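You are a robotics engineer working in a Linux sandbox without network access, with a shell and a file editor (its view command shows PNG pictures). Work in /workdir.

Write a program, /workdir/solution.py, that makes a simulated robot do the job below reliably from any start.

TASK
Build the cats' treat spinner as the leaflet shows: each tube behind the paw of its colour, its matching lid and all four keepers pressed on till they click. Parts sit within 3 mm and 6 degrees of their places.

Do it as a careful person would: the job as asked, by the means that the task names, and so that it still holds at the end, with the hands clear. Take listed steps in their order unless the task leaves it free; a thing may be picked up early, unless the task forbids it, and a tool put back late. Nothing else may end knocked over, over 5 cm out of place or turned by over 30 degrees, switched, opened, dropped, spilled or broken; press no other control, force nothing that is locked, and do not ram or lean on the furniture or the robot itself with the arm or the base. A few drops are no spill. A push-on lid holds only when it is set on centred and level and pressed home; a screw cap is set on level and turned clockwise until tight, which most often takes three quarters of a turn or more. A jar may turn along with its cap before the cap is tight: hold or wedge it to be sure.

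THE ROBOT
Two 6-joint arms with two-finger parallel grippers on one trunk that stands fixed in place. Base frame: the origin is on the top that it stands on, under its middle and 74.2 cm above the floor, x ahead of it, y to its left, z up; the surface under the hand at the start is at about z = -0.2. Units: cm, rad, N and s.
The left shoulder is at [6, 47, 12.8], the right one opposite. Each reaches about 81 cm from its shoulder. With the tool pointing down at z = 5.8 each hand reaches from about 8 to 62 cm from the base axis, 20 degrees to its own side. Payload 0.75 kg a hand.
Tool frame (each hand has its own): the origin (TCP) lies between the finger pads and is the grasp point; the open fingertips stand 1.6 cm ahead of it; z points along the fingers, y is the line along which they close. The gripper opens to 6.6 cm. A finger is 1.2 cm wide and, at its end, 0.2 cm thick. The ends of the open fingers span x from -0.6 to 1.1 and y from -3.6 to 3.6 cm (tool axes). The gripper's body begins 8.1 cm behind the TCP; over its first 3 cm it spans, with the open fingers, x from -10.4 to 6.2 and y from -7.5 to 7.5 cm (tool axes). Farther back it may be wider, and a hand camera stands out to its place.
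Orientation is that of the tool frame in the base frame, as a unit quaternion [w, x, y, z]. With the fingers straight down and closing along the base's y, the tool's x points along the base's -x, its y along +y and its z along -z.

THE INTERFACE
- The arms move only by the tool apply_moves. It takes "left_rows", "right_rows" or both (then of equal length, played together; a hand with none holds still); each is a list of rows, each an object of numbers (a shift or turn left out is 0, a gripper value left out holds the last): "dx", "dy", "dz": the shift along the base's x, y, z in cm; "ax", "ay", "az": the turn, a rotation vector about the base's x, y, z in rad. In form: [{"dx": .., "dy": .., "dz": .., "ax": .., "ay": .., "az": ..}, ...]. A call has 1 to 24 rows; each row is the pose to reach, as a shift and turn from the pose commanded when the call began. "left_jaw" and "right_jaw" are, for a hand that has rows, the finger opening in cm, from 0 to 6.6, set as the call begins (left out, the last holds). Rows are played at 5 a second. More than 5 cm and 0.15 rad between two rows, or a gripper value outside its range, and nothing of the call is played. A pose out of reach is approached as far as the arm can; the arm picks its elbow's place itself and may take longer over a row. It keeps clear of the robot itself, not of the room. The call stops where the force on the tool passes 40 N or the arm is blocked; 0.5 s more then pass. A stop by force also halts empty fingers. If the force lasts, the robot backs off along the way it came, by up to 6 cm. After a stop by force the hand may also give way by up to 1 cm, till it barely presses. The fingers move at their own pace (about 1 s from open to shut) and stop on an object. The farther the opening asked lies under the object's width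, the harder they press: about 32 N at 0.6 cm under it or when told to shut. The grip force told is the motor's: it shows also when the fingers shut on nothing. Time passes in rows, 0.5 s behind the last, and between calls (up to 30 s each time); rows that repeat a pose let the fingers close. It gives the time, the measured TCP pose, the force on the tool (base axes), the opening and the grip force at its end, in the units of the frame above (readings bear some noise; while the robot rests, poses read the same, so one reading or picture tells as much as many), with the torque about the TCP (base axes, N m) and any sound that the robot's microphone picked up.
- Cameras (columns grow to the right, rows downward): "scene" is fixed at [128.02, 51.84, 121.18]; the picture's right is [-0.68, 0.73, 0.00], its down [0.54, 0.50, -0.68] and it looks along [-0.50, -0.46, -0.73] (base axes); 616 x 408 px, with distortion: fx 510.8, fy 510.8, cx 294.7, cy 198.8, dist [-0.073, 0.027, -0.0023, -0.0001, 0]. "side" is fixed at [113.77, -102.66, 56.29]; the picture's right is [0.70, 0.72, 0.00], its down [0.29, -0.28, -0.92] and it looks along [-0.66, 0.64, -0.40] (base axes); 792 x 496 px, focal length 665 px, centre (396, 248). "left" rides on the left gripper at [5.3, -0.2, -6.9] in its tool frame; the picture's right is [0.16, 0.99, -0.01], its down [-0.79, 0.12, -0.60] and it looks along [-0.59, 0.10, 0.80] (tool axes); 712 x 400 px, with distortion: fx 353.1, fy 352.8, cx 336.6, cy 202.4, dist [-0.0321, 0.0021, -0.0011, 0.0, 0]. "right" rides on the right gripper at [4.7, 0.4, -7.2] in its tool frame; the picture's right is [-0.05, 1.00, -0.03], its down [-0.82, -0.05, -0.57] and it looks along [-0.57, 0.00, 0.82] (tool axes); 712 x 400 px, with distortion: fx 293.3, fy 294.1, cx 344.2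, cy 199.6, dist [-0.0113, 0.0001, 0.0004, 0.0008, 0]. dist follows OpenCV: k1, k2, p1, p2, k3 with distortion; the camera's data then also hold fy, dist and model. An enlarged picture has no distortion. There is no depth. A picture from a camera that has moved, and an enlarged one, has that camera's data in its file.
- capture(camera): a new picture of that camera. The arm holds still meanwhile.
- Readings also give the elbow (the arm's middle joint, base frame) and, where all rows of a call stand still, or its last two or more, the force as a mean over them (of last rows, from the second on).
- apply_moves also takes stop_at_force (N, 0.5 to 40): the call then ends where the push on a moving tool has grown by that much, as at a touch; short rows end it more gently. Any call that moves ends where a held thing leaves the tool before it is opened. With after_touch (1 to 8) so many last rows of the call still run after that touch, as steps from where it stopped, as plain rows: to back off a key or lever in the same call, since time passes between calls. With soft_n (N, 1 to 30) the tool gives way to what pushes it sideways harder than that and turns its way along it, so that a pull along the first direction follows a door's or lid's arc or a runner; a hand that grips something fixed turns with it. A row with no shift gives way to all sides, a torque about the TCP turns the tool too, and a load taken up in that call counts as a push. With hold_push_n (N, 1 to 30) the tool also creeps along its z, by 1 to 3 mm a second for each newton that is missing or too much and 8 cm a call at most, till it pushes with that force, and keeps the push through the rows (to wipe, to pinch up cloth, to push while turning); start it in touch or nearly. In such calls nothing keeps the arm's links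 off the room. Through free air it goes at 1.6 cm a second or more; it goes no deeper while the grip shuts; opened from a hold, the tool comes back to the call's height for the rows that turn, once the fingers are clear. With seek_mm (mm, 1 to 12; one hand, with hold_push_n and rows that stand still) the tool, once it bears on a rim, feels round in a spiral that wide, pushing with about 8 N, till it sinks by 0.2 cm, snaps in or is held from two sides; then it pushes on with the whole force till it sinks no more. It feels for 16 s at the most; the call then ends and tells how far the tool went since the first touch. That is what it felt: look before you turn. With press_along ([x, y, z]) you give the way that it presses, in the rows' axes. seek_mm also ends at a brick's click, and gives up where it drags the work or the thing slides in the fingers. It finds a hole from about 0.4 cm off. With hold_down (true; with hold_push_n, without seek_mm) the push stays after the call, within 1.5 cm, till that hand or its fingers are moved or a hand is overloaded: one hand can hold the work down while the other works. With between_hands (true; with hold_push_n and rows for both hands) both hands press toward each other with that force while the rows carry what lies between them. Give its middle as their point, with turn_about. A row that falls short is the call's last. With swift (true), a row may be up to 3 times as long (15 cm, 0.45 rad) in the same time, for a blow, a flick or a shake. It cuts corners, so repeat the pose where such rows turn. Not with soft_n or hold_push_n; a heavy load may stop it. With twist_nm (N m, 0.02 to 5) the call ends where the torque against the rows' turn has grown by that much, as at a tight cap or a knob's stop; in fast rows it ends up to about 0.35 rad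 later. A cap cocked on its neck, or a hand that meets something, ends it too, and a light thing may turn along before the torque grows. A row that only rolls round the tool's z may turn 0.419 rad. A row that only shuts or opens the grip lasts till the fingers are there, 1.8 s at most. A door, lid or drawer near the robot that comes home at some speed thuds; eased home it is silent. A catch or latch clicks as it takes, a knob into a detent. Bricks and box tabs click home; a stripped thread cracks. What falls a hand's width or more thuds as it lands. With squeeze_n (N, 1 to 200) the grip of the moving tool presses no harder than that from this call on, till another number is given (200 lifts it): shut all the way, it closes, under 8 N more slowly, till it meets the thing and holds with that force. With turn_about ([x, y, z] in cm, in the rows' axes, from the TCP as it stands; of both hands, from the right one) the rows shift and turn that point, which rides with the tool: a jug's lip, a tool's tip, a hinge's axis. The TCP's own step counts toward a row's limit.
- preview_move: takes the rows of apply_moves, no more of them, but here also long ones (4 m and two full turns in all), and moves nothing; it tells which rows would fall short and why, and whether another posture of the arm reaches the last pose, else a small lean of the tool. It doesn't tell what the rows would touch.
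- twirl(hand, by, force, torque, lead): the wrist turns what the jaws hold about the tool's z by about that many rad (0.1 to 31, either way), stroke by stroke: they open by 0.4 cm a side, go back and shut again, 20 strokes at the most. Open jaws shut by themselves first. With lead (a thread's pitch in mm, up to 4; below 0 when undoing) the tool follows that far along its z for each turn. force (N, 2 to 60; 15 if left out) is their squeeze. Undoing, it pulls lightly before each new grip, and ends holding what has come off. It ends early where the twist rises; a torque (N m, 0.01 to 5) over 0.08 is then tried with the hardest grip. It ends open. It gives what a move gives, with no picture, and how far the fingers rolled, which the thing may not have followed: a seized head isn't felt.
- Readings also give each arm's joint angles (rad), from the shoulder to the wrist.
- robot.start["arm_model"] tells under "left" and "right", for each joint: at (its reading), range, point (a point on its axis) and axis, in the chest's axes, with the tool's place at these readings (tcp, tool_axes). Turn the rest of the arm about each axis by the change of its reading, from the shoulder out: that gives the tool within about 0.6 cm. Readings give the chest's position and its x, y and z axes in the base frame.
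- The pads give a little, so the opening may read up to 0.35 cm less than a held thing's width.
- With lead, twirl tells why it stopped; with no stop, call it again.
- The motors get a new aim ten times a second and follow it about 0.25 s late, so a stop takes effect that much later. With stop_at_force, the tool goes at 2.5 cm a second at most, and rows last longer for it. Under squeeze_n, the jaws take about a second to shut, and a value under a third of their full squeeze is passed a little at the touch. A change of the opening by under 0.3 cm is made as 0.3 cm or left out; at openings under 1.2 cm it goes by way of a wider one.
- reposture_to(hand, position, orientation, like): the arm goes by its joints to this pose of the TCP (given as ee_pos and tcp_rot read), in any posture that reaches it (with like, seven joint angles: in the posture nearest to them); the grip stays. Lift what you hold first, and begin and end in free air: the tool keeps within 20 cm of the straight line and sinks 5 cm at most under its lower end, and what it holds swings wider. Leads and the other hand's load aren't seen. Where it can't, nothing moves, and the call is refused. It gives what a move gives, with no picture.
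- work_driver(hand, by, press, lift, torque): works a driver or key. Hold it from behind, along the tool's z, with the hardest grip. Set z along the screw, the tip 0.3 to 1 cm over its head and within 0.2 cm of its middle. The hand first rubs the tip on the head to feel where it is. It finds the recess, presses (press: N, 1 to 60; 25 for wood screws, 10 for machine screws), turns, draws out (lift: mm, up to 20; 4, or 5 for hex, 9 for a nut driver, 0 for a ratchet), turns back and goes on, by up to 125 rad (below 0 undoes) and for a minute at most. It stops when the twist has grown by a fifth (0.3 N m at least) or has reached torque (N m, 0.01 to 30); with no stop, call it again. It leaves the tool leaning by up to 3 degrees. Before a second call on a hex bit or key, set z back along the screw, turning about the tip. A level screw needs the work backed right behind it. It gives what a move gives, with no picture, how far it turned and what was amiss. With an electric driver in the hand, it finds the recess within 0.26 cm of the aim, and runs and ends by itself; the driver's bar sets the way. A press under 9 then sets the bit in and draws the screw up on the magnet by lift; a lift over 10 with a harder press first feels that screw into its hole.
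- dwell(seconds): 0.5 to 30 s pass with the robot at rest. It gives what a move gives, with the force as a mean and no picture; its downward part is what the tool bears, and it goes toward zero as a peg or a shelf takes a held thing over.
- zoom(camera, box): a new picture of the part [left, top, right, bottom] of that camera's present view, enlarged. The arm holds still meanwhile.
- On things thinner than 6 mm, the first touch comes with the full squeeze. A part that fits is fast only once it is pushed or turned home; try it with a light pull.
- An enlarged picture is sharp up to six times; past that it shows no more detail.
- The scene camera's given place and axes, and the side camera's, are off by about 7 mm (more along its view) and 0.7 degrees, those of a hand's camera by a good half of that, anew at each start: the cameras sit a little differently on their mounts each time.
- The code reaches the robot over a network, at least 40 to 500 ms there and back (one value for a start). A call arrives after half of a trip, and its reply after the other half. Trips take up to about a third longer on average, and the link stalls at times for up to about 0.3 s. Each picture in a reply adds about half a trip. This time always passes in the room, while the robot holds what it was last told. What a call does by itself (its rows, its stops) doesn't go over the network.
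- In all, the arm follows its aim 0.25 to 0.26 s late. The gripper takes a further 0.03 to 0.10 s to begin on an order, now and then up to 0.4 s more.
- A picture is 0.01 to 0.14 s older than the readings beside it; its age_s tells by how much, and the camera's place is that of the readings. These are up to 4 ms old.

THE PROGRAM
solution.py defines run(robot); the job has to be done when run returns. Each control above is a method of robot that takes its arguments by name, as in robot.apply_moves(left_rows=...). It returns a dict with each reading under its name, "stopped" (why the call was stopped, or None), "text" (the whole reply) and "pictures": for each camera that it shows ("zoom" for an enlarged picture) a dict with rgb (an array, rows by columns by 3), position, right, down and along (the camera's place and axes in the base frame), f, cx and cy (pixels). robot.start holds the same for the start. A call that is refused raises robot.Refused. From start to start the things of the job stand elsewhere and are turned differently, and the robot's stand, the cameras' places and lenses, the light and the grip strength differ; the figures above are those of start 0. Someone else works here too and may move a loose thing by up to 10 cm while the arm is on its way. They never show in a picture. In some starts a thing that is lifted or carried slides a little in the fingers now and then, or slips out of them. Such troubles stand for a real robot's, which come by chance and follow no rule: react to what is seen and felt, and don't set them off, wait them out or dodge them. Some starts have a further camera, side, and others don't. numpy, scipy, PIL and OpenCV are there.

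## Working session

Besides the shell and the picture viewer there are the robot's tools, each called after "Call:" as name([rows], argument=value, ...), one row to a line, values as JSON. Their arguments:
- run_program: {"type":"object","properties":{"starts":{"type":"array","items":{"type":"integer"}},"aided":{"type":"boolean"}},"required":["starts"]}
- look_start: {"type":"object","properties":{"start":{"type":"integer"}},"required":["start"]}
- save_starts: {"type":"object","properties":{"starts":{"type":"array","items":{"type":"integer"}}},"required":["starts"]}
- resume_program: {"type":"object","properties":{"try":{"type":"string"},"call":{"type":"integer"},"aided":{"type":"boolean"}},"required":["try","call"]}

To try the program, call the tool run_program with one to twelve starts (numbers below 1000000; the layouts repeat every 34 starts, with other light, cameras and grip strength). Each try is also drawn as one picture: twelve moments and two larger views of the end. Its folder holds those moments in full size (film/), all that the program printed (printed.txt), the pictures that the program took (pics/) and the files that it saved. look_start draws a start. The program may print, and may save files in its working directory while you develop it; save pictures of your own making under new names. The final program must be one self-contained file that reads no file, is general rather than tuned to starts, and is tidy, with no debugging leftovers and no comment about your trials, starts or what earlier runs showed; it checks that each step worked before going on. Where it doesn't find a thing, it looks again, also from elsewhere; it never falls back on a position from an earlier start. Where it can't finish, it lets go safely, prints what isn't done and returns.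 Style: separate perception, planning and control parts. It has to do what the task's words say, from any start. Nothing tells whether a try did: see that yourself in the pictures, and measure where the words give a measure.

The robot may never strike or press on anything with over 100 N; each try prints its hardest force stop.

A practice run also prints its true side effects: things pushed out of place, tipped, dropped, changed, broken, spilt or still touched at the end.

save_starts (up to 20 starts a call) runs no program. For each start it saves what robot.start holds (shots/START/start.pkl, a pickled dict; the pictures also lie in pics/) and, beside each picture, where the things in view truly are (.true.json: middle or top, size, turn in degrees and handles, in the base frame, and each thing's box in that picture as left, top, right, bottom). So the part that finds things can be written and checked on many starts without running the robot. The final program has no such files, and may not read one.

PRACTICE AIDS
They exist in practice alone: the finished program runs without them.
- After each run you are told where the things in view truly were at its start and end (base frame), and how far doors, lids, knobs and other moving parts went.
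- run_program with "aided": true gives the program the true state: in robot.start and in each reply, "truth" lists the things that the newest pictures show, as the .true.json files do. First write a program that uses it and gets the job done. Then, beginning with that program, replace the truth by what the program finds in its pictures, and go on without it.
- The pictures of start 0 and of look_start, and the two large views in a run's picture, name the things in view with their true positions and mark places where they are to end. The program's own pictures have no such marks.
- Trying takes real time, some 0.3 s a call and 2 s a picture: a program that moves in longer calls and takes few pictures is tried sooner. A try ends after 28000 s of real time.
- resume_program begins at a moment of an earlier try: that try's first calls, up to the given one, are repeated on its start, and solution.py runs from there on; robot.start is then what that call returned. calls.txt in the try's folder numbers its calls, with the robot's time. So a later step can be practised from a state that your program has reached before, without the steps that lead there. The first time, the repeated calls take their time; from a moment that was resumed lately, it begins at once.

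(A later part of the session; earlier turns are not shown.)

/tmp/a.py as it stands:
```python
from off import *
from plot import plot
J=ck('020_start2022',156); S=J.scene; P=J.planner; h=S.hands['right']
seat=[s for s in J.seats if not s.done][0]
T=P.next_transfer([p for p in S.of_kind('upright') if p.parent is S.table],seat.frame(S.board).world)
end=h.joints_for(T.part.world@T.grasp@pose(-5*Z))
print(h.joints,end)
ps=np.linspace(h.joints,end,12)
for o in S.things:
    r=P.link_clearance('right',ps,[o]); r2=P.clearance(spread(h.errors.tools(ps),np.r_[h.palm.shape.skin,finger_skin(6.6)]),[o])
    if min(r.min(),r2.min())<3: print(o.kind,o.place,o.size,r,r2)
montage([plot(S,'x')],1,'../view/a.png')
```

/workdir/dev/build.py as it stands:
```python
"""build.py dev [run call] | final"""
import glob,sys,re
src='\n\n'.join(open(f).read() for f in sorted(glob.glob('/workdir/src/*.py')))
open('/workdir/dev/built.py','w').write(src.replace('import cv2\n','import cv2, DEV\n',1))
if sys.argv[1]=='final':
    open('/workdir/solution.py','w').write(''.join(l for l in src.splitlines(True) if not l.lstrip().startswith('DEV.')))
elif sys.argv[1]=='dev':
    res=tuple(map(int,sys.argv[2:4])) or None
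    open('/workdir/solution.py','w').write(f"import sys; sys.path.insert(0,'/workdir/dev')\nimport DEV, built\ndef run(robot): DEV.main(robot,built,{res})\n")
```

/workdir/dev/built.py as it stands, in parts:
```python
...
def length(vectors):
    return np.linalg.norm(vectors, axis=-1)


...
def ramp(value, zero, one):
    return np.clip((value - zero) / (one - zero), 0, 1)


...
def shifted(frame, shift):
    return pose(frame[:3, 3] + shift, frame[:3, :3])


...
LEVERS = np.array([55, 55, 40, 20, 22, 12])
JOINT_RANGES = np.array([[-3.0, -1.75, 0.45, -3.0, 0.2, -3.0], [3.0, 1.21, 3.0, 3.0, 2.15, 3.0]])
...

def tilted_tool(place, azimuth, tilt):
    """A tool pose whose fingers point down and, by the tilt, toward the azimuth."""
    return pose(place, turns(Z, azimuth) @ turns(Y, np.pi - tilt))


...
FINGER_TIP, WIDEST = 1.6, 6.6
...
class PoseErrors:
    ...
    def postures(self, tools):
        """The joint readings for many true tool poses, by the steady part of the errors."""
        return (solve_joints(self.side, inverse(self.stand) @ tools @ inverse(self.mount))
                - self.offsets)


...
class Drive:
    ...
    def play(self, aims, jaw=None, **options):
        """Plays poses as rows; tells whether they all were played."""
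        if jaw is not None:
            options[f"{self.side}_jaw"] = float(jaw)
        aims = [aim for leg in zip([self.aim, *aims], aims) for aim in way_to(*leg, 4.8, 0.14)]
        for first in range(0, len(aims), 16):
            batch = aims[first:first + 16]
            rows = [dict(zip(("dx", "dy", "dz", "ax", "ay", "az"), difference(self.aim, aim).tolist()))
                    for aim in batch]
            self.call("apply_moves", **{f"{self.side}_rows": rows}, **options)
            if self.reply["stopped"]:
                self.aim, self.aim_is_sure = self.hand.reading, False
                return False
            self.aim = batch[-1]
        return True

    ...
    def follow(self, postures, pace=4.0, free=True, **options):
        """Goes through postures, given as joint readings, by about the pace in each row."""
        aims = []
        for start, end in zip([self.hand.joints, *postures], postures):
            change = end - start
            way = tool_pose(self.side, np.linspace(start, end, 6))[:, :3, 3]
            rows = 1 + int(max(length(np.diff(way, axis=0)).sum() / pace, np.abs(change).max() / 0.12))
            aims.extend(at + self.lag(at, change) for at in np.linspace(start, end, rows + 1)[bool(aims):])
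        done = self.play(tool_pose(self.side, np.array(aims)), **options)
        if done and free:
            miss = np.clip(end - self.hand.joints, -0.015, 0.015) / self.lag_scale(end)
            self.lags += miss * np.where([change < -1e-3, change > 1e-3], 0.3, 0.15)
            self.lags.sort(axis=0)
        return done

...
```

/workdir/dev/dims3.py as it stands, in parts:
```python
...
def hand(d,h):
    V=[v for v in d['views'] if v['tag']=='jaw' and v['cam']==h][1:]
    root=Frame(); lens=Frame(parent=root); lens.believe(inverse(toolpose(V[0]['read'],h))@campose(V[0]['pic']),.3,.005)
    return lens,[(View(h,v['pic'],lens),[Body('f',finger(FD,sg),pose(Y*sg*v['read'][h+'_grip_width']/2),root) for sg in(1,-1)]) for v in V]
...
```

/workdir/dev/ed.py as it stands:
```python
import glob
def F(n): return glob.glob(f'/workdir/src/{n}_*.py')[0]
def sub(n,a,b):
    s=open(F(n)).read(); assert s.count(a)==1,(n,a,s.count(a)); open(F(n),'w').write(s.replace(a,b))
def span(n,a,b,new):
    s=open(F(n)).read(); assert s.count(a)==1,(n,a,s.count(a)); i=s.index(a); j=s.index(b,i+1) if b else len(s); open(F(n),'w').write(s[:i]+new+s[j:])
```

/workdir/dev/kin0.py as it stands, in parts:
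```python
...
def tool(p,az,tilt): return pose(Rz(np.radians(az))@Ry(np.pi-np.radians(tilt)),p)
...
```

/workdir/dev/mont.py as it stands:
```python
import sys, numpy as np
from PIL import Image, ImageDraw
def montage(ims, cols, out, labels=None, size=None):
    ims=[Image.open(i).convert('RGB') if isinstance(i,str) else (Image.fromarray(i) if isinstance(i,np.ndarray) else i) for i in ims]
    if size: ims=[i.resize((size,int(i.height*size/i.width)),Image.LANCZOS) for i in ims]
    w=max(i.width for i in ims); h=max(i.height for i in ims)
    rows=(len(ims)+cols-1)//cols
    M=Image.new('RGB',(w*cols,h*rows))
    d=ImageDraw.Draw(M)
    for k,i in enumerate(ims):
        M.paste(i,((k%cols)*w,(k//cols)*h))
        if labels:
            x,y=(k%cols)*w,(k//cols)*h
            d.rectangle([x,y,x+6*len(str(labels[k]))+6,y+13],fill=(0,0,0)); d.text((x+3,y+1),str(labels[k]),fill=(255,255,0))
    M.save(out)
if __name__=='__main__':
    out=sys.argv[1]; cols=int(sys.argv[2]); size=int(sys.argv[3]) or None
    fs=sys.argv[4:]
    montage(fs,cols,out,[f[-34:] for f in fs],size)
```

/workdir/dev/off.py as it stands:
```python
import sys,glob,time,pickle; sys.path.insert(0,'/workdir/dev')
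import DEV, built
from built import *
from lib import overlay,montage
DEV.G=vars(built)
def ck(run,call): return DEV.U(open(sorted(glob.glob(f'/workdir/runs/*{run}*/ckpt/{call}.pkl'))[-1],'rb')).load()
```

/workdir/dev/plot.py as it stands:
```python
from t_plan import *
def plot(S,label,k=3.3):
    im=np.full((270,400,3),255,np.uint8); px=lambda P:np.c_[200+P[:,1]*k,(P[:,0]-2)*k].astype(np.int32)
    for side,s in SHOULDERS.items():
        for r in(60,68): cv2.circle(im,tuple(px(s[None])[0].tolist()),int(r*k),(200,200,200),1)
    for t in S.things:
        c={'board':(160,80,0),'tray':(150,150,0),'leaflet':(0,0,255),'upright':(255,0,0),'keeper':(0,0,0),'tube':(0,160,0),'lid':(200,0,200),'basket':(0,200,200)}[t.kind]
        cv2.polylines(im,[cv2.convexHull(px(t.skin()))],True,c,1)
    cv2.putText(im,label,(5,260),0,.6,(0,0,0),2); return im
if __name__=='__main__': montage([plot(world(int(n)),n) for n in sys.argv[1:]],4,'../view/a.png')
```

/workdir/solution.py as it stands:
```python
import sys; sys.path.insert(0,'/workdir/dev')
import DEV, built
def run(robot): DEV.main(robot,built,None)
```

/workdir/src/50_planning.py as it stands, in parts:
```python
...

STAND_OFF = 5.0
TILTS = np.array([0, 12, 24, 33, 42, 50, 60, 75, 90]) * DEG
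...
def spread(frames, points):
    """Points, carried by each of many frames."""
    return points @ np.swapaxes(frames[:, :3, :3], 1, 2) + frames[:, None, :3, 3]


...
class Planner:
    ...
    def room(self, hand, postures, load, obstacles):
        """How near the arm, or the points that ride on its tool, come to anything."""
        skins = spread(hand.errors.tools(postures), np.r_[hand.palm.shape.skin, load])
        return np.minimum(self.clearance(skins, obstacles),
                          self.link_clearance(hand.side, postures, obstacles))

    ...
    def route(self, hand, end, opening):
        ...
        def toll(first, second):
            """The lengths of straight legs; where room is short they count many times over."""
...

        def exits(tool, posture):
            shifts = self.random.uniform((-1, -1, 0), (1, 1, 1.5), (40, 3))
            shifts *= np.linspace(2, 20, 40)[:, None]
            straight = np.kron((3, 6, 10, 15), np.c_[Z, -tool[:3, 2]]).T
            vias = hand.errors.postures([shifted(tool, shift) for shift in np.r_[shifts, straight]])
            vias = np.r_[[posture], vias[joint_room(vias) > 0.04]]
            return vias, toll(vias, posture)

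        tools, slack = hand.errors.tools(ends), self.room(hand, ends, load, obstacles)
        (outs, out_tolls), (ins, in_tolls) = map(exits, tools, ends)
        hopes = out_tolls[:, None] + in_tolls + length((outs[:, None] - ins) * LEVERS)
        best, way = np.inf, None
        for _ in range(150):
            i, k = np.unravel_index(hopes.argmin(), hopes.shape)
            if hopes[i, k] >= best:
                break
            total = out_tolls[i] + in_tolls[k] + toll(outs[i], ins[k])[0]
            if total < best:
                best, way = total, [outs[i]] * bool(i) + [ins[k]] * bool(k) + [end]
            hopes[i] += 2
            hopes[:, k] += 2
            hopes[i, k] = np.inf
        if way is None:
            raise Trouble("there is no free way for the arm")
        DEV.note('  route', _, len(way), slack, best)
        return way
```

View /workdir/view/b.jpg

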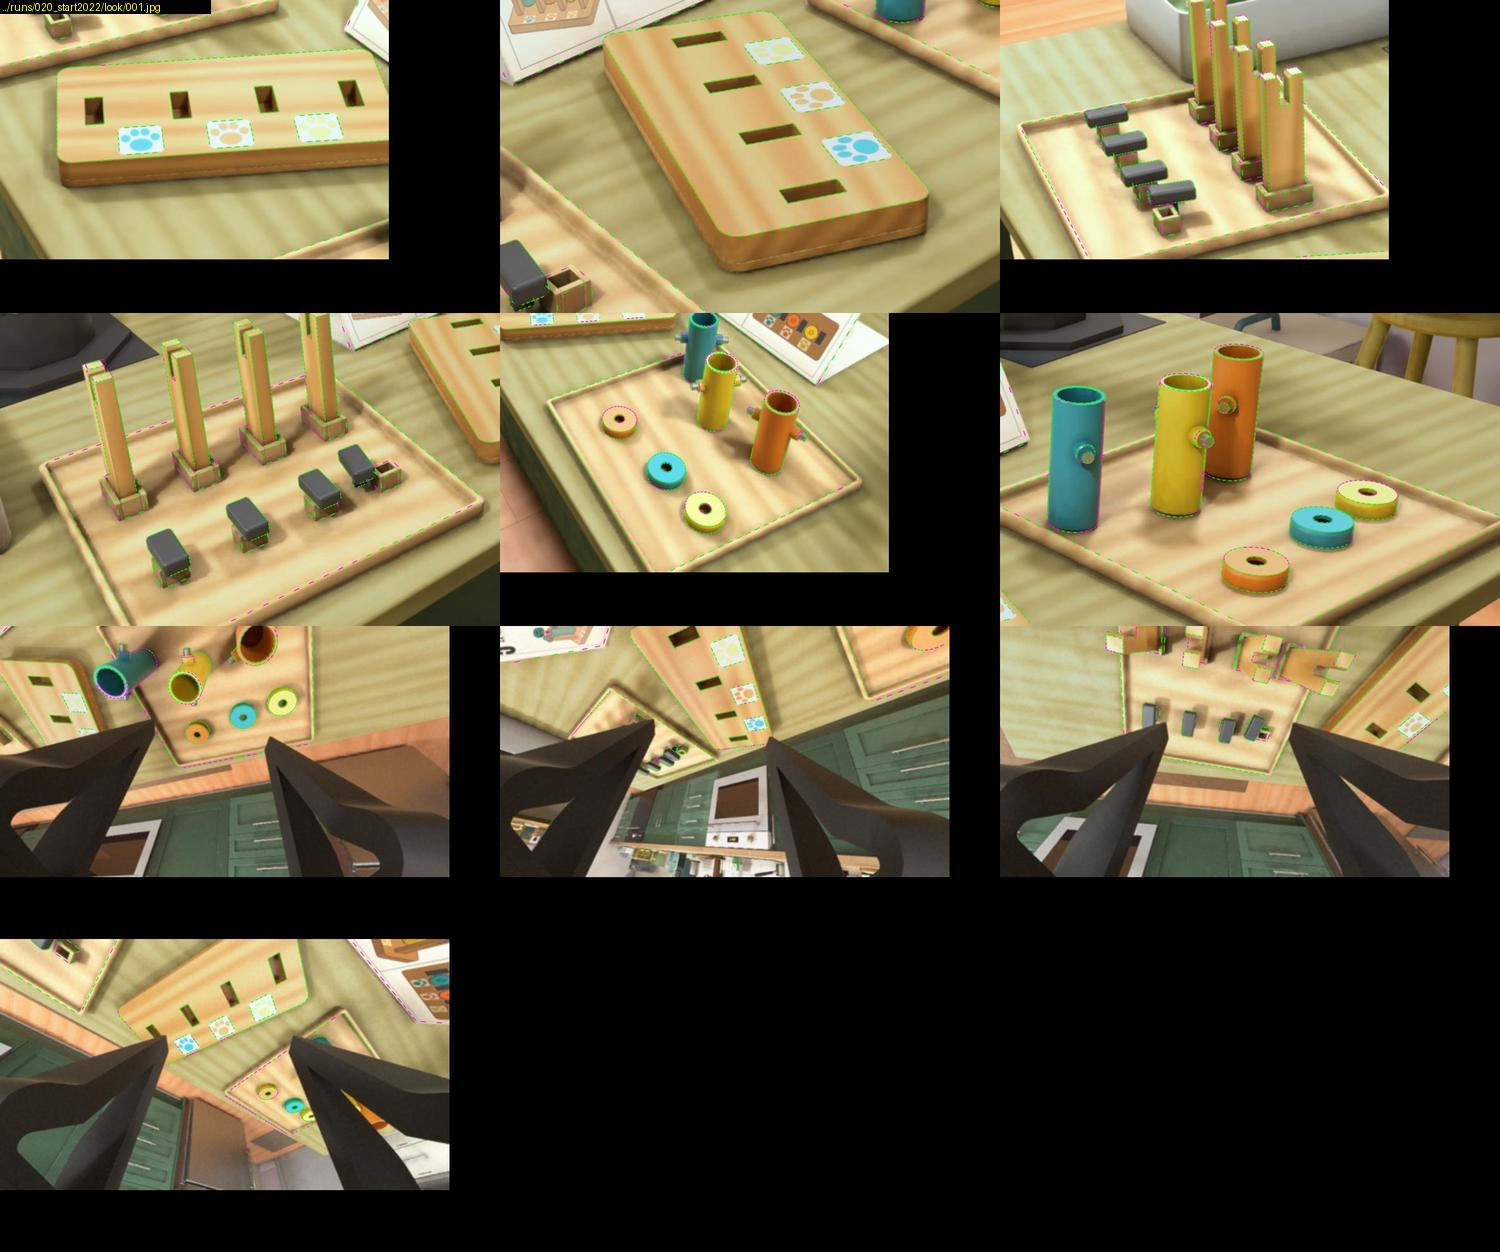

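```bash
cd /workdir/dev; cat > x <<'E'
#!/bin/bash
# run a snippet from stdin with off imported
cd /workdir/dev; (echo "from off import *"; cat) > _x$$.py; python3 _x$$.py "$@"; rm _x$$.py
E
chmod +x x; ./x < /tmp/a.py
```

```text
plan upright take [ inf 0.32] put [ inf 0.29] direct 0.61
[ 0.8   0.67  1.04 -0.45  1.32  1.28] [-0.    0.16  1.85  0.42  1.17 -1.69]
upright [ 44.28 -31.48  -0.13] 1.0731772827625239 [4. 4. 4. 4. 4. 4. 4. 4. 4. 4. 4. 4.] [ 4.    4.    4.    2.45  1.18  1.92  1.04 -0.62 -0.65  1.64  4.    4.  ]
upright [ 43.67 -38.37  -0.11] 1.0731772829439035 [4. 4. 4. 4. 4. 4. 4. 4. 4. 4. 4. 4.] [4.   4.   4.   4.   4.   3.18 2.14 1.73 1.09 0.22 0.42 1.34]
upright [ 51.96 -14.21   0.21] 1.0731772818715293 [4. 4. 4. 4. 4. 4. 4. 4. 4. 4. 4. 4.] [ 1.24 -0.18 -0.59 -0.21  2.3   4.    4.    4.    4.    4.    4.    4.  ]
```

```bash
cd /workdir/dev; python3 - <<'E'
from ed import *
span(50,'        def exits(tool, posture):','        hopes = out_tolls','''        def exits(tool, posture):
            """Ways out of a posture; on long trips, those that rise over all parts cost less."""
            shifts = self.random.uniform((-0.8, -0.8, 0.2), (0.8, 0.8, 1.3), (40, 3))
            shifts *= np.linspace(2, 22, 40)[:, None]
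            straight = np.kron((3, 6, 9, 12, 15, 18), np.c_[Z, -tool[:3, 2]]).T
            vias = hand.errors.postures([shifted(tool, shift) for shift in np.r_[shifts, straight]])
            vias = np.r_[[posture], within_range(vias, 0.1)]
            lowest = spread(hand.errors.tools(vias), load)[..., 2].min(axis=1)
            return vias, toll(vias, posture) + 4 * trip * np.maximum(CRUISING_HEIGHT - lowest, 0)

        tools, slack = hand.errors.tools(ends), self.room(hand, ends, load, obstacles)
        trip = ramp(length((hand.joints - end) * LEVERS), 5, 15)
        (outs, out_tolls), (ins, in_tolls) = map(exits, tools, ends)
''')
sub(50,'STAND_OFF = 5.0','STAND_OFF, CRUISING_HEIGHT = 5.0, 18.5')
sub(50,'''            hopes[i] += 2
            hopes[:, k] += 2''','''            hopes[i] += 3
            hopes[:, k] += 3''')
sub(15,'def tilted_tool','''def within_range(joints, room=0.0):
    return np.clip(joints, JOINT_RANGES[0] + room, JOINT_RANGES[1] - room)


def tilted_tool''')
sub(60,'float(jaw)','float(min(jaw, WIDEST))')
sub(60,'''        aims = []
        for start''','''        aims, postures = [], within_range(np.array(postures))
        for start''')
E
python3 build.py dev
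```

```text
(no output)
```

Call:
run_program(starts=[2022,1001,1002,1003], aided=true)

```text
start 2022: the program ran to its end; ended at 428 s after 292 calls; force stops 0; side effects: paws teal is still touched; picture: runs/021_start2022/film.png
truly, at the start (base frame, cm): spinner board middle [50.3, -11.2, 1.3], turned 157.0 degrees; slotted upright middle [42.8, -51.2, 7.3], turned -95.0 degrees; slotted upright middle [43.4, -44.4, 7.3], turned 86.0 degrees; slotted upright middle [44.1, -37.6, 7.3], turned -95.0 degrees; slotted upright middle [44.7, -30.9, 7.3], turned -95.0 degrees; treat tube middle [44.1, 11.3, 5.7], turned 144.0 degrees; treat tube middle [46.4, 28.3, 5.7], turned 112.0 degrees; treat tube middle [47.8, 19.5, 5.7], turned 162.0 degrees; black keeper middle [55.0, -52.3, 2.1], turned 85.0 degrees; black keeper middle [55.6, -45.5, 2.1], turned 85.0 degrees; black keeper middle [56.2, -38.8, 2.1], turned 85.0 degrees; black keeper middle [55.3, -34.0, 2.0], turned -103.0 degrees; tube lid middle [58.6, 23.6, 1.1], turned -105.0 degrees; tube lid middle [59.3, 14.0, 1.1], turned -81.0 degrees; tube lid middle [58.2, 30.6, 1.1], turned 122.0 degrees; treat spinner leaflet middle [22.3, 1.0, 12.5], turned 93.0 degrees
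truly, at the end (base frame, cm): spinner board middle [49.0, -12.4, 1.3], turned 156.0 degrees; slotted upright middle [59.2, -16.9, 7.7], turned 156.0 degrees; slotted upright middle [52.4, -13.9, 7.7], turned -24.0 degrees; slotted upright middle [45.6, -10.9, 7.7], turned 157.0 degrees; slotted upright middle [38.8, -7.9, 7.7], turned 156.0 degrees; treat tube middle [35.6, 2.0, 10.3], turned -180.0 degrees; treat tube middle [46.4, 28.3, 5.7], turned 112.0 degrees; treat tube middle [47.8, 19.5, 5.7], turned 162.0 degrees; black keeper middle [55.0, -52.3, 2.1], turned 85.0 degrees; black keeper middle [55.6, -45.6, 2.1], turned 85.0 degrees; black keeper middle [56.2, -38.8, 2.1], turned 85.0 degrees; black keeper middle [55.3, -34.1, 2.0], turned -103.0 degrees; tube lid middle [58.6, 23.6, 1.1], turned -105.0 degrees; tube lid middle [59.3, 14.0, 1.1], turned -81.0 degrees; tube lid middle [58.2, 30.6, 1.1], turned 122.0 degrees; treat spinner leaflet middle [22.3, 1.0, 12.5], turned 93.0 degrees

start 1001: the program ran to its end; ended at 571 s after 512 calls; force stops 0; side effects: none; picture: runs/021_start1001/film.png
truly, at the start (base frame, cm): spinner board middle [49.1, -12.6, 1.4], turned 0.0 degrees; slotted upright middle [38.8, -52.7, 7.5], turned -106.0 degrees; slotted upright middle [40.7, -46.1, 7.5], turned -106.0 degrees; slotted upright middle [42.5, -39.5, 7.5], turned -106.0 degrees; slotted upright middle [43.9, -30.2, 7.5], turned -95.0 degrees; treat tube middle [46.1, 13.2, 5.8], turned -8.0 degrees; treat tube middle [50.2, 21.8, 5.8], turned -36.0 degrees; treat tube middle [52.1, 29.7, 5.8], turned -37.0 degrees; black keeper middle [50.7, -56.1, 2.2], turned 74.0 degrees; black keeper middle [52.5, -47.4, 2.1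], turned -107.0 degrees; black keeper middle [55.6, -41.0, 2.1], turned -119.0 degrees; black keeper middle [56.3, -36.2, 2.2], turned 74.0 degrees; tube lid middle [56.7, 14.0, 1.2], turned 146.0 degrees; tube lid middle [60.5, 19.3, 1.2], turned -144.0 degrees; tube lid middle [62.7, 30.4, 1.2], turned 175.0 degrees; treat spinner leaflet middle [22.1, -16.2, 12.2], turned 87.0 degrees
truly, at the end (base frame, cm): spinner board middle [48.1, -12.2, 1.4], turned -20.0 degrees; slotted upright middle [44.5, -10.9, 7.8], turned -20.0 degrees; slotted upright middle [51.7, -13.5, 7.8], turned -20.0 degrees; slotted upright middle [37.5, -8.4, 7.8], turned -20.0 degrees; slotted upright middle [58.7, -16.1, 7.8], turned -20.0 degrees; treat tube middle [41.0, -9.7, 10.5], turned -20.0 degrees; treat tube middle [48.2, -12.2, 10.5], turned 160.0 degrees; treat tube middle [55.1, -14.7, 10.5], turned 160.0 degrees; black keeper middle [50.7, -56.1, 2.2], turned 74.0 degrees; black keeper middle [57.1, -44.0, 2.0], turned 35.0 degrees; black keeper middle [51.7, -13.5, 14.6], turned 161.0 degrees; black keeper middle [58.8, -16.1, 14.6], turned 160.0 degrees; tube lid middle [56.7, 14.0, 1.2], turned 146.0 degrees; tube lid middle [60.5, 19.3, 1.2], turned -144.0 degrees; tube lid middle [62.7, 30.4, 1.2], turned 175.0 degrees; treat spinner tray middle [47.3, -44.4, 1.2], turned 74.0 degrees

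start 1002: the program ran to its end; ended at 358 s after 314 calls; force stops 0; side effects: paws teal is still touched; picture: runs/021_start1002/film.png
truly, at the start (base frame, cm): spinner board middle [50.3, -11.2, 1.3], turned 157.0 degrees; slotted upright middle [42.8, -51.2, 7.3], turned -95.0 degrees; slotted upright middle [43.4, -44.4, 7.3], turned 86.0 degrees; slotted upright middle [44.1, -37.6, 7.3], turned -95.0 degrees; slotted upright middle [44.7, -30.9, 7.3], turned -95.0 degrees; treat tube middle [44.1, 11.3, 5.7], turned 144.0 degrees; treat tube middle [46.4, 28.3, 5.7], turned 112.0 degrees; treat tube middle [47.8, 19.5, 5.7], turned 162.0 degrees; black keeper middle [55.0, -52.3, 2.1], turned 85.0 degrees; black keeper middle [55.6, -45.5, 2.1], turned 85.0 degrees; black keeper middle [56.2, -38.8, 2.1], turned 85.0 degrees; black keeper middle [55.3, -34.0, 2.0], turned -103.0 degrees; tube lid middle [58.6, 23.6, 1.1], turned -105.0 degrees; tube lid middle [59.3, 14.0, 1.1], turned -81.0 degrees; tube lid middle [58.2, 30.6, 1.1], turned 122.0 degrees; treat spinner leaflet middle [22.3, 1.0, 12.5], turned 93.0 degrees
truly, at the end (base frame, cm): spinner board middle [48.9, -12.5, 1.3], turned 156.0 degrees; slotted upright middle [59.1, -17.0, 7.7], turned 156.0 degrees; slotted upright middle [52.3, -14.0, 7.7], turned -24.0 degrees; slotted upright middle [45.5, -11.0, 7.7], turned 156.0 degrees; slotted upright middle [38.7, -8.1, 7.7], turned 156.0 degrees; treat tube middle [35.5, 2.0, 10.4], turned 45.0 degrees; treat tube middle [46.4, 28.3, 5.7], turned 112.0 degrees; treat tube middle [47.8, 19.5, 5.7], turned 162.0 degrees; black keeper middle [54.9, -52.3, 2.1], turned 85.0 degrees; black keeper middle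 [55.5, -45.5, 2.1], turned 85.0 degrees; black keeper middle [56.2, -38.8, 2.1], turned 85.0 degrees; black keeper middle [55.2, -34.0, 2.0], turned -103.0 degrees; tube lid middle [58.6, 23.6, 1.1], turned -105.0 degrees; tube lid middle [59.3, 14.0, 1.1], turned -81.0 degrees; tube lid middle [58.2, 30.6, 1.1], turned 122.0 degrees; treat spinner leaflet middle [22.3, 1.0, 12.5], turned 93.0 degrees

start 1003: the program ran to its end; ended at 999 s after 819 calls; force stops 0; side effects: paws teal lid is still touched; picture: runs/021_start1003/film.png
truly, at the start (base frame, cm): spinner board middle [47.2, -14.0, 1.2], turned -8.0 degrees; slotted upright middle [41.0, -53.6, 6.8], turned -92.0 degrees; slotted upright middle [41.2, -47.3, 6.8], turned -92.0 degrees; slotted upright middle [41.4, -41.0, 6.8], turned -92.0 degrees; slotted upright middle [41.6, -34.8, 6.8], turned -92.0 degrees; treat tube middle [43.8, 12.7, 5.3], turned 29.0 degrees; treat tube middle [40.4, 4.5, 5.3], turned 94.0 degrees; treat tube middle [39.2, 25.1, 5.3], turned 178.0 degrees; black keeper middle [52.3, -54.0, 1.9], turned 88.0 degrees; black keeper middle [52.5, -47.7, 1.9], turned 88.0 degrees; black keeper middle [52.7, -41.4, 1.9], turned 88.0 degrees; black keeper middle [52.9, -35.1, 1.9], turned 88.0 degrees; tube lid middle [52.4, 13.1, 1.0], turned -77.0 degrees; tube lid middle [53.2, 27.0, 1.0], turned 122.0 degrees; tube lid middle [56.4, 4.5, 1.0], turned 139.0 degrees; treat spinner tray middle [46.7, -44.3, 1.0], turned 88.0 degrees
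truly, at the end (base frame, cm): spinner board middle [45.9, -14.2, 1.2], turned -23.0 degrees; slotted upright middle [55.4, -18.3, 7.1], turned 157.0 degrees; slotted upright middle [49.1, -15.6, 7.1], turned 157.0 degrees; slotted upright middle [42.8, -12.8, 7.1], turned 156.0 degrees; slotted upright middle [36.4, -10.1, 7.1], turned 156.0 degrees; treat tube middle [39.5, -11.5, 9.5], turned -23.0 degrees; treat tube middle [46.0, -14.2, 9.5], turned 156.0 degrees; treat tube middle [52.3, -16.9, 9.5], turned 157.0 degrees; black keeper middle [42.8, -12.8, 13.3], turned 156.0 degrees; black keeper middle [36.4, -10.0, 13.3], turned -24.0 degrees; black keeper middle [49.1, -15.6, 13.3], turned -23.0 degrees; black keeper middle [55.4, -18.3, 13.3], turned -23.0 degrees; tube lid middle [39.5, -11.4, 14.2], turned -17.0 degrees; tube lid middle [46.0, -14.2, 14.1], turned 47.0 degrees; tube lid middle [52.3, -16.9, 14.1], turned -42.0 degrees; treat spinner leaflet middle [16.7, -9.7, 12.7], turned 91.0 degrees
```

```bash
cd /workdir; for s in 2022 1001 1002 1003; do dev/log $s "look|route|part-goal|ckpt|^plan|width|glance|drawn" | cut -c1-150; done
```

```text
runs/021_start2022
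WEED tube [43.46 11.31 7.] .36 135.07
paws [-20231.39 8443.57 -70.23]
size 1.08 ['teal', 'orange', 'yellow'] lacking []
board stays 7.78
board plan 7.24 [-1.5 -1.5 -.]
GRIP board wood right tilt 12.0 w 5.93 [-. .12 3.47] 7.24 True
 BOARD off goal [.23 .21 -.32]
board stays 6.84
board plan 6.84 False
GRIP upright wood right tilt 33.0 w 3.86 [-.63 . 5.26] .8 True
 BLOCKED [.17 .16 1.84]
 RELEASED [-10.59 -.03 .87] .09 TRUE err [.27 .04 .06] tilt 0 foot,top [.85 13.83]
GRIP upright wood right tilt 24.0 w 3.86 [.47 -. 5.31] .62 True
 RELEASED [-3.49 -.03 .87] .15 TRUE err [.07 .05 .06] tilt 0 foot,top [.85 13.83]
GRIP upright wood right tilt 24.0 w 3.86 [-.47 . 5.31] .61 True
 RELEASED [3.46 -.02 .86] .08 TRUE err [-. -. .04] tilt 0 foot,top [.85 13.83]
GRIP upright wood right tilt 12.0 w 3.86 [-.24 . 7.04] .63 True
 RELEASED [10.52 -.05 .86] .06 TRUE err [-.15 .01 .04] tilt 0 foot,top [.85 13.83]
GRIP tube teal left tilt 12.0 w 3.97 [-.14 .08 3.06] 1.78 False
 RELEASED [32.57 1.69 6.67] .38 TRUE err [-.25 .13 .15] tilt 0 foot,top [. 9.97]
GRIP tube teal right tilt 24.0 w 3.97 [-.28 -.16 3.06] .24 True
Traceback (most recent call last):
 File "/workdir/dev/built.py", line 1830, in go
 raise Trouble("there is no free way for the arm")
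built.Trouble: there is no free way for the arm

END calls 292 real 439 cpu 55
runs/021_start1001
WEED tube [46. 14.24 7.27] .25 127.71
paws [-22559.95 11828.58 -85.73]
size 1.1 ['teal', 'orange', 'yellow'] lacking []
board stays 6.64
board plan 6.58 [-1.5 . -26.86]
GRIP board wood right tilt 24.0 w 6.03 [-7.67 -.24 3.41] 6.58 True
 BOARD off goal [.52 .39 7.14]
board stays 5.96
board plan 5.96 False
GRIP upright wood right tilt 33.0 w 1.53 [-. -.22 9.28] 1.15 True
 RELEASED [10.49 -.02 .81] .02 TRUE err [.21 -.03 .13] tilt 0 foot,top [.74 13.78]
GRIP upright wood right tilt 33.0 w 1.53 [. .22 11.48] 1.47 True
 RELEASED [3.5 -.01 .81] .01 TRUE err [.1 -.01 .13] tilt 0 foot,top [.74 13.78]
GRIP upright wood right tilt 12.0 w 1.53 [. .08 9.34] .75 True
 RELEASED [-3.51 .05 .81] .05 TRUE err [-.1 .05 .13] tilt 0 foot,top [.74 13.78]
GRIP upright wood right tilt 12.0 w 1.53 [. .08 9.34] .74 True
 RELEASED [-10.54 .03 .81] .06 TRUE err [-.25 .16 .13] tilt 0 foot,top [.74 13.78]
GRIP tube yellow left tilt .0 w 4.05 [-. -. 3.02] 2.05 False
 RELEASED [32.88 4.6 6.67] 1.09 TRUE err [-.32 .35 .23] tilt 0 foot,top [. 9.96]
GRIP tube yellow right tilt 33.0 w 4.05 [.38 .22 3.04] .65 True
 RELEASED [7. -.01 11.42] .2 TRUE err [.12 -.01 .24] tilt 0 foot,top [4.75 14.8]
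GRIP tube orange left tilt .0 w 4.05 [-. -. 3.02] 2.04 False
 RELEASED [32.99 4.56 6.66] .95 TRUE err [-.28 .26 .21] tilt 0 foot,top [. 9.96]
GRIP tube orange right tilt 33.0 w 4.05 [.42 .11 3.04] .48 True
 RELEASED [.07 .02 11.43] .32 TRUE err [-.02 -.02 .24] tilt 0 foot,top [4.75 14.8]
GRIP tube teal left tilt 42.0 w 4.05 [-.38 .38 3.82] 1.19 True
 RELEASED [-6.94 -.06 11.43] .42 TRUE err [-.19 .01 .25] tilt 0 foot,top [4.75 14.8]
GRIP keeper dark right tilt 33.0 w 2.19 [. .68 2.16] 1.22 True
 > 459 515.1 apply_moves {'right_rows': 6} [58.73 -16.24 17.54] F [.2, .4, 17.8] w 2.04 heard: snap
 press 14 True [.2, .4, 17.8] [-.05 -.03 -.22]
 RELEASED [.19 -.08 13.03] 1.07 TRUE err [.26 -.05 .35] tilt 1 foot,top [12.2 15.08]
GRIP keeper dark right tilt 33.0 w 4.6 [-.68 . 1.78] 1.13 True
 > 500 556.5 apply_moves {'right_rows': 6} [51.14 -13.23 16.45] F [.6, .8, 17.5] w 4.41 heard: snap
 press 14 True [.6, .8, 17.5] [-.17 -.02 -.16]
 RELEASED [.07 .09 13.02] .84 TRUE err [.05 -.04 .35] tilt 0 foot,top [12.2 15.08]
GRIP keeper dark right tilt 24.0 w 4.6 [-.51 . 1.83] .37 True
Traceback (most recent call last):
 File "/workdir/dev/built.py", line 1866, in watch
 raise Trouble(f"the {body.kind} is not seen where it should be")
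built.Trouble: the keeper is not seen where it should be

END calls 512 real 673 cpu 98
runs/021_start1002
WEED tube [43.73 11.3 7.04] .36 147.07
paws [-21764.15 6893.75 -29.02]
size 1.07 ['teal', 'orange', 'yellow'] lacking []
board stays 7.8
board plan 7.19 [-1.5 -1.5 .]
GRIP board wood right tilt 12.0 w 5.9 [-. .12 3.45] 7.19 True
 BOARD off goal [.17 .15 -.3]
board stays 6.67
board plan 6.67 False
GRIP upright wood right tilt 33.0 w 3.86 [-.63 . 5.26] .8 True
 RELEASED [-10.5 .03 .82] .04 TRUE err [.13 .05 -.01] tilt 0 foot,top [.85 13.83]
GRIP upright wood right tilt 24.0 w 3.86 [.47 -. 5.31] .61 True
 BLOCKED [-.14 -.12 1.8]
 BLOCKED [-.19 -.2 1.88]
 BLOCKED [-.13 -.13 1.85]
 BLOCKED [-.08 -.05 1.75]
 RELEASED [-3.52 .04 .83] .05 TRUE err [.06 -.01 .01] tilt 0 foot,top [.85 13.83]
GRIP upright wood right tilt 24.0 w 3.86 [.47 -. 5.31] .61 True
 RELEASED [3.47 -.01 .83] .05 TRUE err [-.02 -.03 .01] tilt 0 foot,top [.85 13.83]
GRIP upright wood right tilt 12.0 w 3.86 [-.24 . 7.03] .63 True
 RELEASED [10.54 .01 .84] .09 TRUE err [-.19 .01 .01] tilt 0 foot,top [.85 13.83]
GRIP tube teal left tilt .0 w 3.96 [-. -. 2.99] 1.87 False
 RELEASED [32.84 1.74 6.64] .08 TRUE err [-.22 .08 .13] tilt 0 foot,top [. 9.97]
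GRIP tube teal right tilt 24.0 w 3.96 [.23 .23 3.06] .31 True
Traceback (most recent call last):
 File "/workdir/dev/built.py", line 1830, in go
 raise Trouble("there is no free way for the arm")
built.Trouble: there is no free way for the arm

END calls 314 real 411 cpu 57
runs/021_start1003
 > 2 3.4 apply_moves {'left_rows': 15} [33.3 7.02 25.94] F [4.5, -7.9, 3.0] w 6.61 left hand out of reach, approached as far as the arm can: row 1 (ro
paws [-17168.85 18423.24 -88.29]
size .99 ['teal', 'orange', 'yellow'] lacking []
board stays 6.12
board plan 5.51 [-1.5 . -17.91]
GRIP board wood right tilt 12.0 w 5.42 [-. -.12 3.23] 5.51 True
 BOARD off goal [.23 -.23 2.67]
board stays 5.0
board plan 5.0 False
GRIP upright wood right tilt 12.0 w 3.55 [.24 -. 6.6] .7 True
 RELEASED [10.49 .04 .8] .33 TRUE err [.03 -.01 -.03] tilt 0 foot,top [.82 13.86]
GRIP upright wood right tilt .0 w 3.55 [. -. 6.53] .63 True
 RELEASED [3.47 -.02 .79] .12 TRUE err [.04 .01 -.04] tilt 0 foot,top [.82 13.86]
GRIP upright wood right tilt .0 w 3.55 [. -. 6.53] .68 True
 RELEASED [-3.49 . .79] .12 TRUE err [.03 -.03 -.04] tilt 0 foot,top [.82 13.86]
GRIP upright wood right tilt .0 w 3.55 [. -. 6.53] .73 True
 BLOCKED [.07 -.12 1.62]
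 BLOCKED [.05 -.06 1.56]
 BLOCKED [.04 -.08 1.54]
 BLOCKED [-.06 -.08 1.52]
 RELEASED [-10.45 .02 2.44] .32 TRUE err [-.04 -.01 1.59] tilt 0 foot,top [.82 13.86]
GRIP tube yellow left tilt 12.0 w 3.65 [-.12 .12 2.95] 1.57 False
 RELEASED [30.49 -5.39 6.68] .1 TRUE err [-.14 .03 .08] tilt 0 foot,top [. 9.98]
GRIP tube yellow right tilt 12.0 w 3.65 [-.14 -.08 2.95] .04 True
 WIDE [.31] [.64]
 RELEASED [7.09 -.02 11.42] .49 TRUE err [.01 -.1 .11] tilt 0 foot,top [4.79 14.77]
GRIP tube orange right tilt 33.0 w 3.65 [.31 -.31 3.69] 1.01 True
 RELEASED [-.05 -.05 11.42] .11 TRUE err [-.07 -.03 .11] tilt 0 foot,top [4.79 14.77]
GRIP tube teal left tilt 12.0 w 3.65 [-.04 .16 2.95] 1.65 False
 RELEASED [30.51 -5.19 6.67] .3 TRUE err [-.1 -.01 .09] tilt 0 foot,top [. 9.98]
GRIP tube teal right tilt 12.0 w 3.65 [-.17 . 2.95] .12 True
 RELEASED [-7. -. 11.42] .25 TRUE err [-.04 -.06 .11] tilt 0 foot,top [4.79 14.77]
GRIP keeper dark right tilt 24.0 w 4.14 [.51 -. 1.81] .29 True
 > 477 582.4 apply_moves {'right_rows': 6} [55.04 -18.11 15.26] F [-2.5, -2.1, 17.2] w 4.01 heard: snap
 press 14 True [-2.5, -2.1, 17.2] [-.09 -.01 -.16]
 RELEASED [.09 .01 13.04] .6 TRUE err [.01 -.02 .11] tilt 0 foot,top [12.23 15.18]
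GRIP keeper dark right tilt 12.0 w 4.14 [.26 -. 1.82] .2 True
 > 523 639.1 apply_moves {'right_rows': 4} [49.29 -15.52 15.23] F [4.2, 3.1, 25.7] w 4.01 heard: snap
 press 18 True [4.2, 3.1, 25.7] [.03 -.05 -.17]
 RELEASED [-.05 .09 13.06] .24 TRUE err [-.05 .02 .12] tilt 0 foot,top [12.23 15.18]
GRIP keeper dark right tilt .0 w 4.14 [-. . 1.75] .16 True
 > 564 681.8 apply_moves {'right_rows': 5} [43.03 -12.94 15.09] F [.5, .5, 17.4] w 4.01 heard: snap
 press 14 True [.5, .5, 17.4] [-.08 -.08 -.14]
 RELEASED [.02 .01 13.06] .25 TRUE err [-. -.02 .12] tilt 0 foot,top [12.23 15.18]
GRIP keeper dark right tilt .0 w 4.14 [. -. 1.75] .15 True
 press 4 False [-.9, -.4, 1.4] [-.14 -.18 -.86]
 RELEASED [-.02 .01 11.54] .88 TRUE err [-.05 . .15] tilt 0 foot,top [12.33 15.28]
 > 623 752.8 apply_moves {'right_rows': 4} [36.66 -10.25 16.38] F [-2.8, -3.5, 17.1] w .0 heard: snap
 press 14 True [-2.8, -3.5, 17.1] [-.14 -.05 -.14]
GRIP lid yellow left tilt 33.0 w 4.4 [-.45 .26 1.91] 2.94 False
 RELEASED [30.43 -.11 .16] 1.0 TRUE err [-.07 .21 .15] tilt 0 foot,top [. 1.32]
GRIP lid yellow right tilt 12.0 w 4.4 [.2 -. 1.96] .4 True
 > 701 855.6 apply_moves {'right_rows': 5} [52.28 -16.88 15.45] F [-3.6, -1.5, 11.1] w 4.3 heard: snap
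 press 9 True [-3.6, -1.5, 11.1] [-.19 .02 -.13]
 RELEASED [-.03 .05 2.4] .7 TRUE err [-.01 -.03 .07] tilt 0 foot,top [13.86 15.08]
GRIP lid orange left tilt .0 w 4.4 [-. . 1.9] 2.55 False
 RELEASED [30.48 -.09 .07] .54 TRUE err [-.03 .03 .06] tilt 0 foot,top [. 1.32]
GRIP lid orange right tilt 12.0 w 4.4 [-.05 -.19 1.96] .55 True
 > 776 946.9 apply_moves {'right_rows': 5} [45.96 -14.07 15.42] F [.7, 1.4, 11.4] w 4.3 heard: snap
 press 9 True [.7, 1.4, 11.4] [-.08 .02 -.1]
 RELEASED [. -. 2.43] 1.67 TRUE err [-. -.01 .09] tilt 0 foot,top [13.86 15.18]
GRIP lid teal left tilt 50.0 w 4.4 [-.19 .7 1.71] 1.23 True
Traceback (most recent call last):
 File "/workdir/dev/built.py", line 1866, in watch
 raise Trouble(f"the {body.kind} is not seen where it should be")
built.Trouble: the tube is not seen where it should be

END calls 819 real 1175 cpu 160
```

```bash
cd /workdir; grep -n -B9 -A3 "BLOCKED" runs/021_start1002/log.txt | sed -E 's/ +/ /g; s/\[ /[/g; s/ \]/]/g; s/([^0-9])0\./\1./g; s/grip \[.*TRUE/TRUE/' | cut -c1-150; tail -12 runs/021_start1003/log.txt | cut -c1-200; cd dev;  python3 mont.py ../view/b.jpg 1 1800 $(ls ../runs/021_start1003/look/*|tail -1) ../runs/021_start1002/look/017.jpg $(ls ../runs/021_start1001/look/*|tail -1)
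```

```text
80-== ckpt 123 t=143 real 172
81-plan upright take [inf .] put [inf .28] direct .05
82- route 1 3 [1.7 1.81] 111.78
83- look 15 c128 t=152 own .78/84 tool [.01 .05 -.] board [.84 .9 .84] upright [.81 .79 .93]
84- part-goal [.08 .25 3.86] [.06 -.41 .24] TRUE err [.03 .01 .1] tilt 0 foot,top [4.42 17.4]
85- settle 0 [.04 .11 -.03 -.15 -.26 -.09]
86- look 16 c132 t=154 own .81/52 tool [.04 .02 -.] board [.83 .9 .84] upright [.8 .75 .92]
87- part-goal [.04 .1 2.47] [.02 -.4 -.06] TRUE err [.02 .03 .11] tilt 0 foot,top [3.1 16.09]
88- settle 5 [.04 .02 .05 .01 .08 .07]
89: BLOCKED [-.14 -.12 1.8]
90- look 17 c143 t=165 own .78/55 tool [.03 .01 -.] board [.84 .9 .83] upright [.8 .75 .95]
91- part-goal [.08 -.11 2.61] [-.12 -.48 .06] TRUE err [.07 .02 .05] tilt 0 foot,top [3.29 16.28]
92- settle 2 [.01 .04 -.12 .5 -.38 .2]
93: BLOCKED [-.19 -.2 1.88]
94- look 18 c151 t=172 own .81/55 tool [.03 .01 -.04] board [.84 .9 .84] upright [.79 .76 .95]
95- part-goal [.15 -.02 2.47] [-.21 -.25 .38] TRUE err [.04 -.03 .01] tilt 0 foot,top [3.1 16.18]
96- settle 0 [-.05 -.03 .14 .01 -.16 .14]
97: BLOCKED [-.13 -.13 1.85]
98- look 19 c157 t=177 own .82/54 tool [-.01 . -.01] board [.83 .9 .85] upright [.76 .75 .94]
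99- part-goal [.03 .03 2.4] [-.2 -.12 .16] TRUE err [.01 -.02 .04] tilt 0 foot,top [3.1 16.09]
100- settle 4 [-.02 -.02 -. -.47 .25 -.2]
101: BLOCKED [-.08 -.05 1.75]
102- look 20 c168 t=189 own .83/43 tool [-.03 .02 .03] board [.75 .88 .84] upright [.79 .79 .88]
103- part-goal [-.01 .03 -.03] [-.26 -.76 -.04] TRUE err [.02 .03 .01] tilt 1 foot,top [.85 13.83]
104- look 21 c174 t=194 own .80/154 tool [-. -.02 -.02] board [.8 .88 .78] upright [.88 .83 .88]
  settle 0 [ 0.07 -0.01  0.11  0.15 -0.29  0.1 ]
  look 126 c819 t=999 own 0.45/214 tool [-0.02  0.01 -0.03] board [0.64 0.86 0.61] tube [0.11 0.74 0.  ] lid [0.64 0.85 0.89]
Traceback (most recent call last):
  File "/workdir/dev/built.py", line 1866, in watch
    scene.look(hand, disc(place, 15) if thing is scene.board else disc(place, 8, (0, 16)), loose)
    ~~~~~~~~~~^^^^^^^^^^^^^^^^^^^^^^^^^^^^^^^^^^^^^^^^^^^^^^^^^^^^^^^^^^^^^^^^^^^^^^^^^^^^^^^^^^^
  File "/workdir/dev/built.py", line 1063, in look
    raise Trouble(f"the {body.kind} is not seen where it should be")
built.Trouble: the tube is not seen where it should be

== ckpt 819 t=999 real 1175
END calls 819 real 1175 cpu 160
```

View /workdir/view/b.jpg

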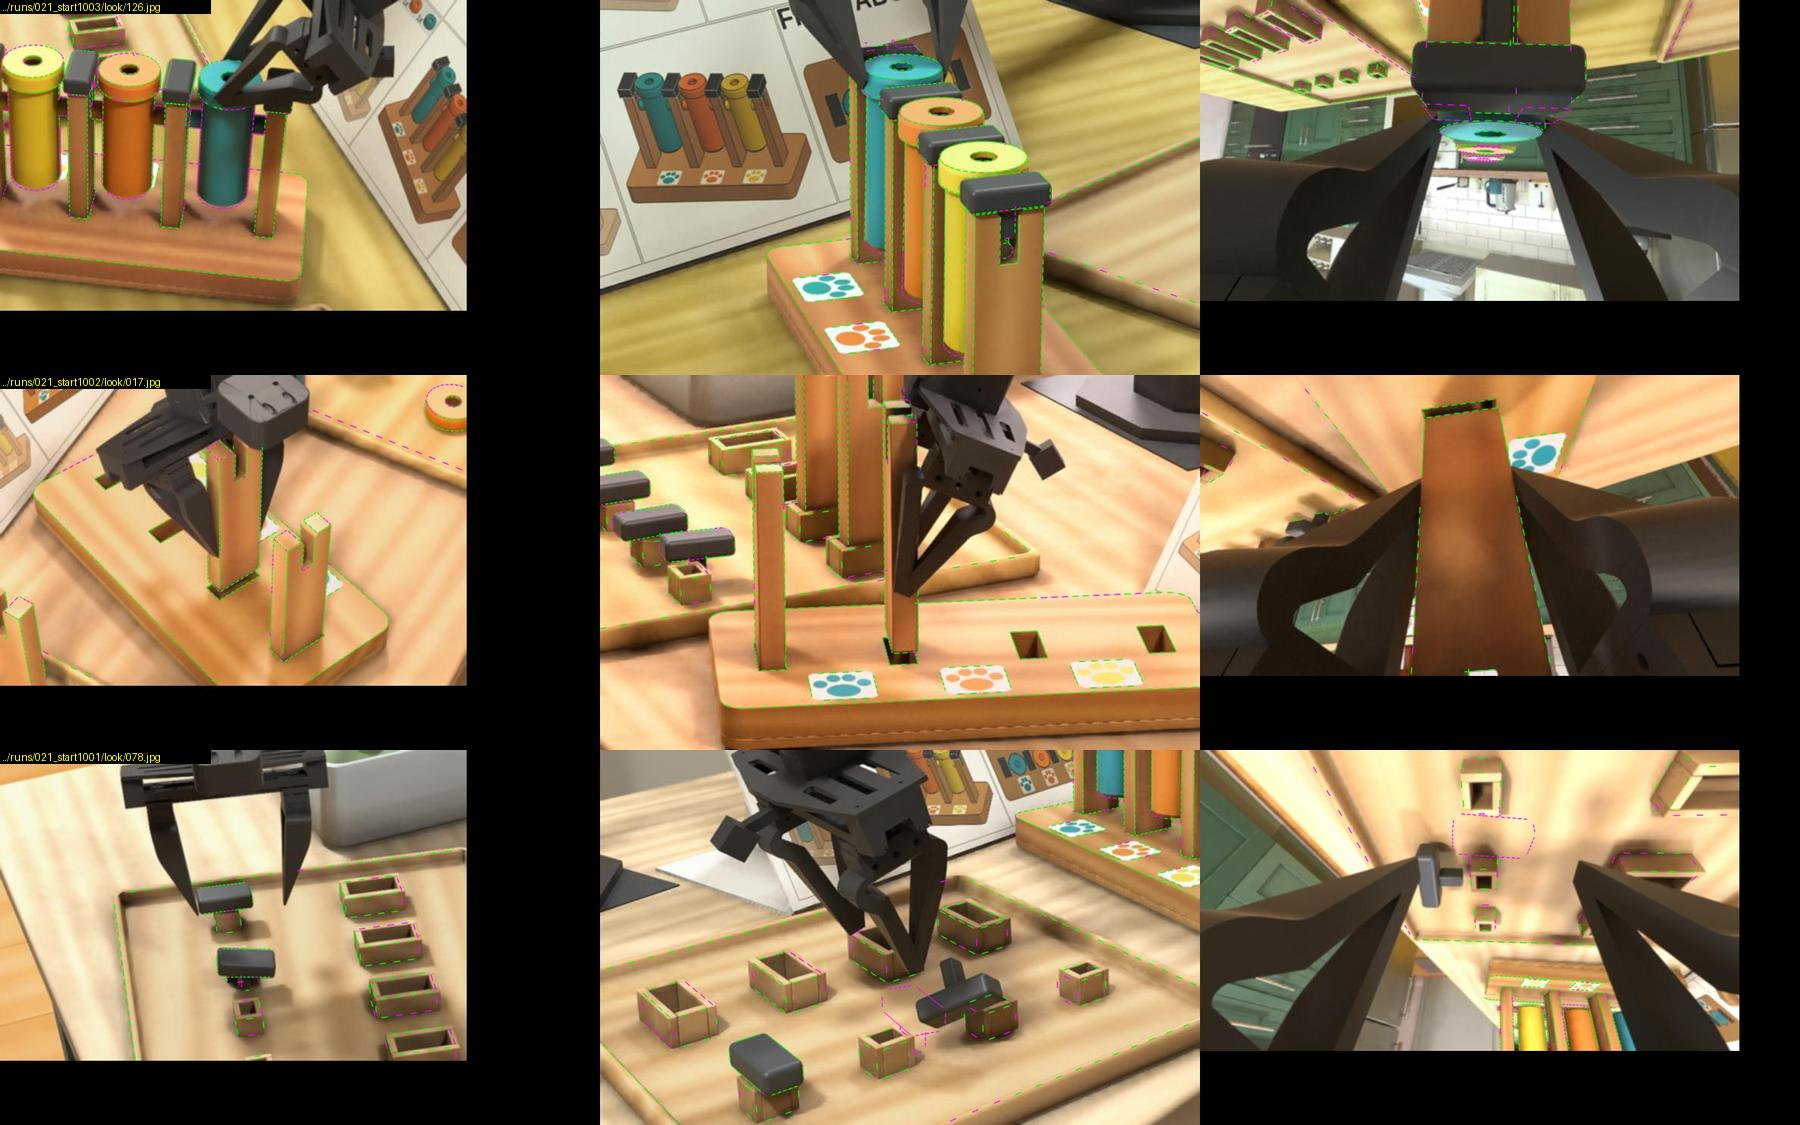

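```bash
cd /workdir; ls runs/021_start1001 runs/021_start1001/film; ls runs/021_start1001/pics | tail -5; tail -5 runs/021_start1001/calls.txt | cut -c1-250; cd dev; python3 mont.py ../view/b.jpg 2 900 $(ls ../runs/021_start1001/film/*.png|tail -2)
```

```text
runs/021_start1001:
calls.txt
ckpt
film
film.png
log.txt
look
pics
printed.txt
solution.py

runs/021_start1001/film:
00_0s.png
01_23s.png
02_46s.png
03_77s.png
04_108s.png
05_139s.png
06_177s.png
07_223s.png
08_280s.png
09_385s.png
10_479s.png
11_571s.png
555_zoom.png
556_zoom.json
556_zoom.png
557_zoom.json
557_zoom.png
508 567.2 s apply_moves
509 570.4 s apply_moves
510 570.5 s zoom
511 570.6 s zoom
512 570.7 s zoom
```

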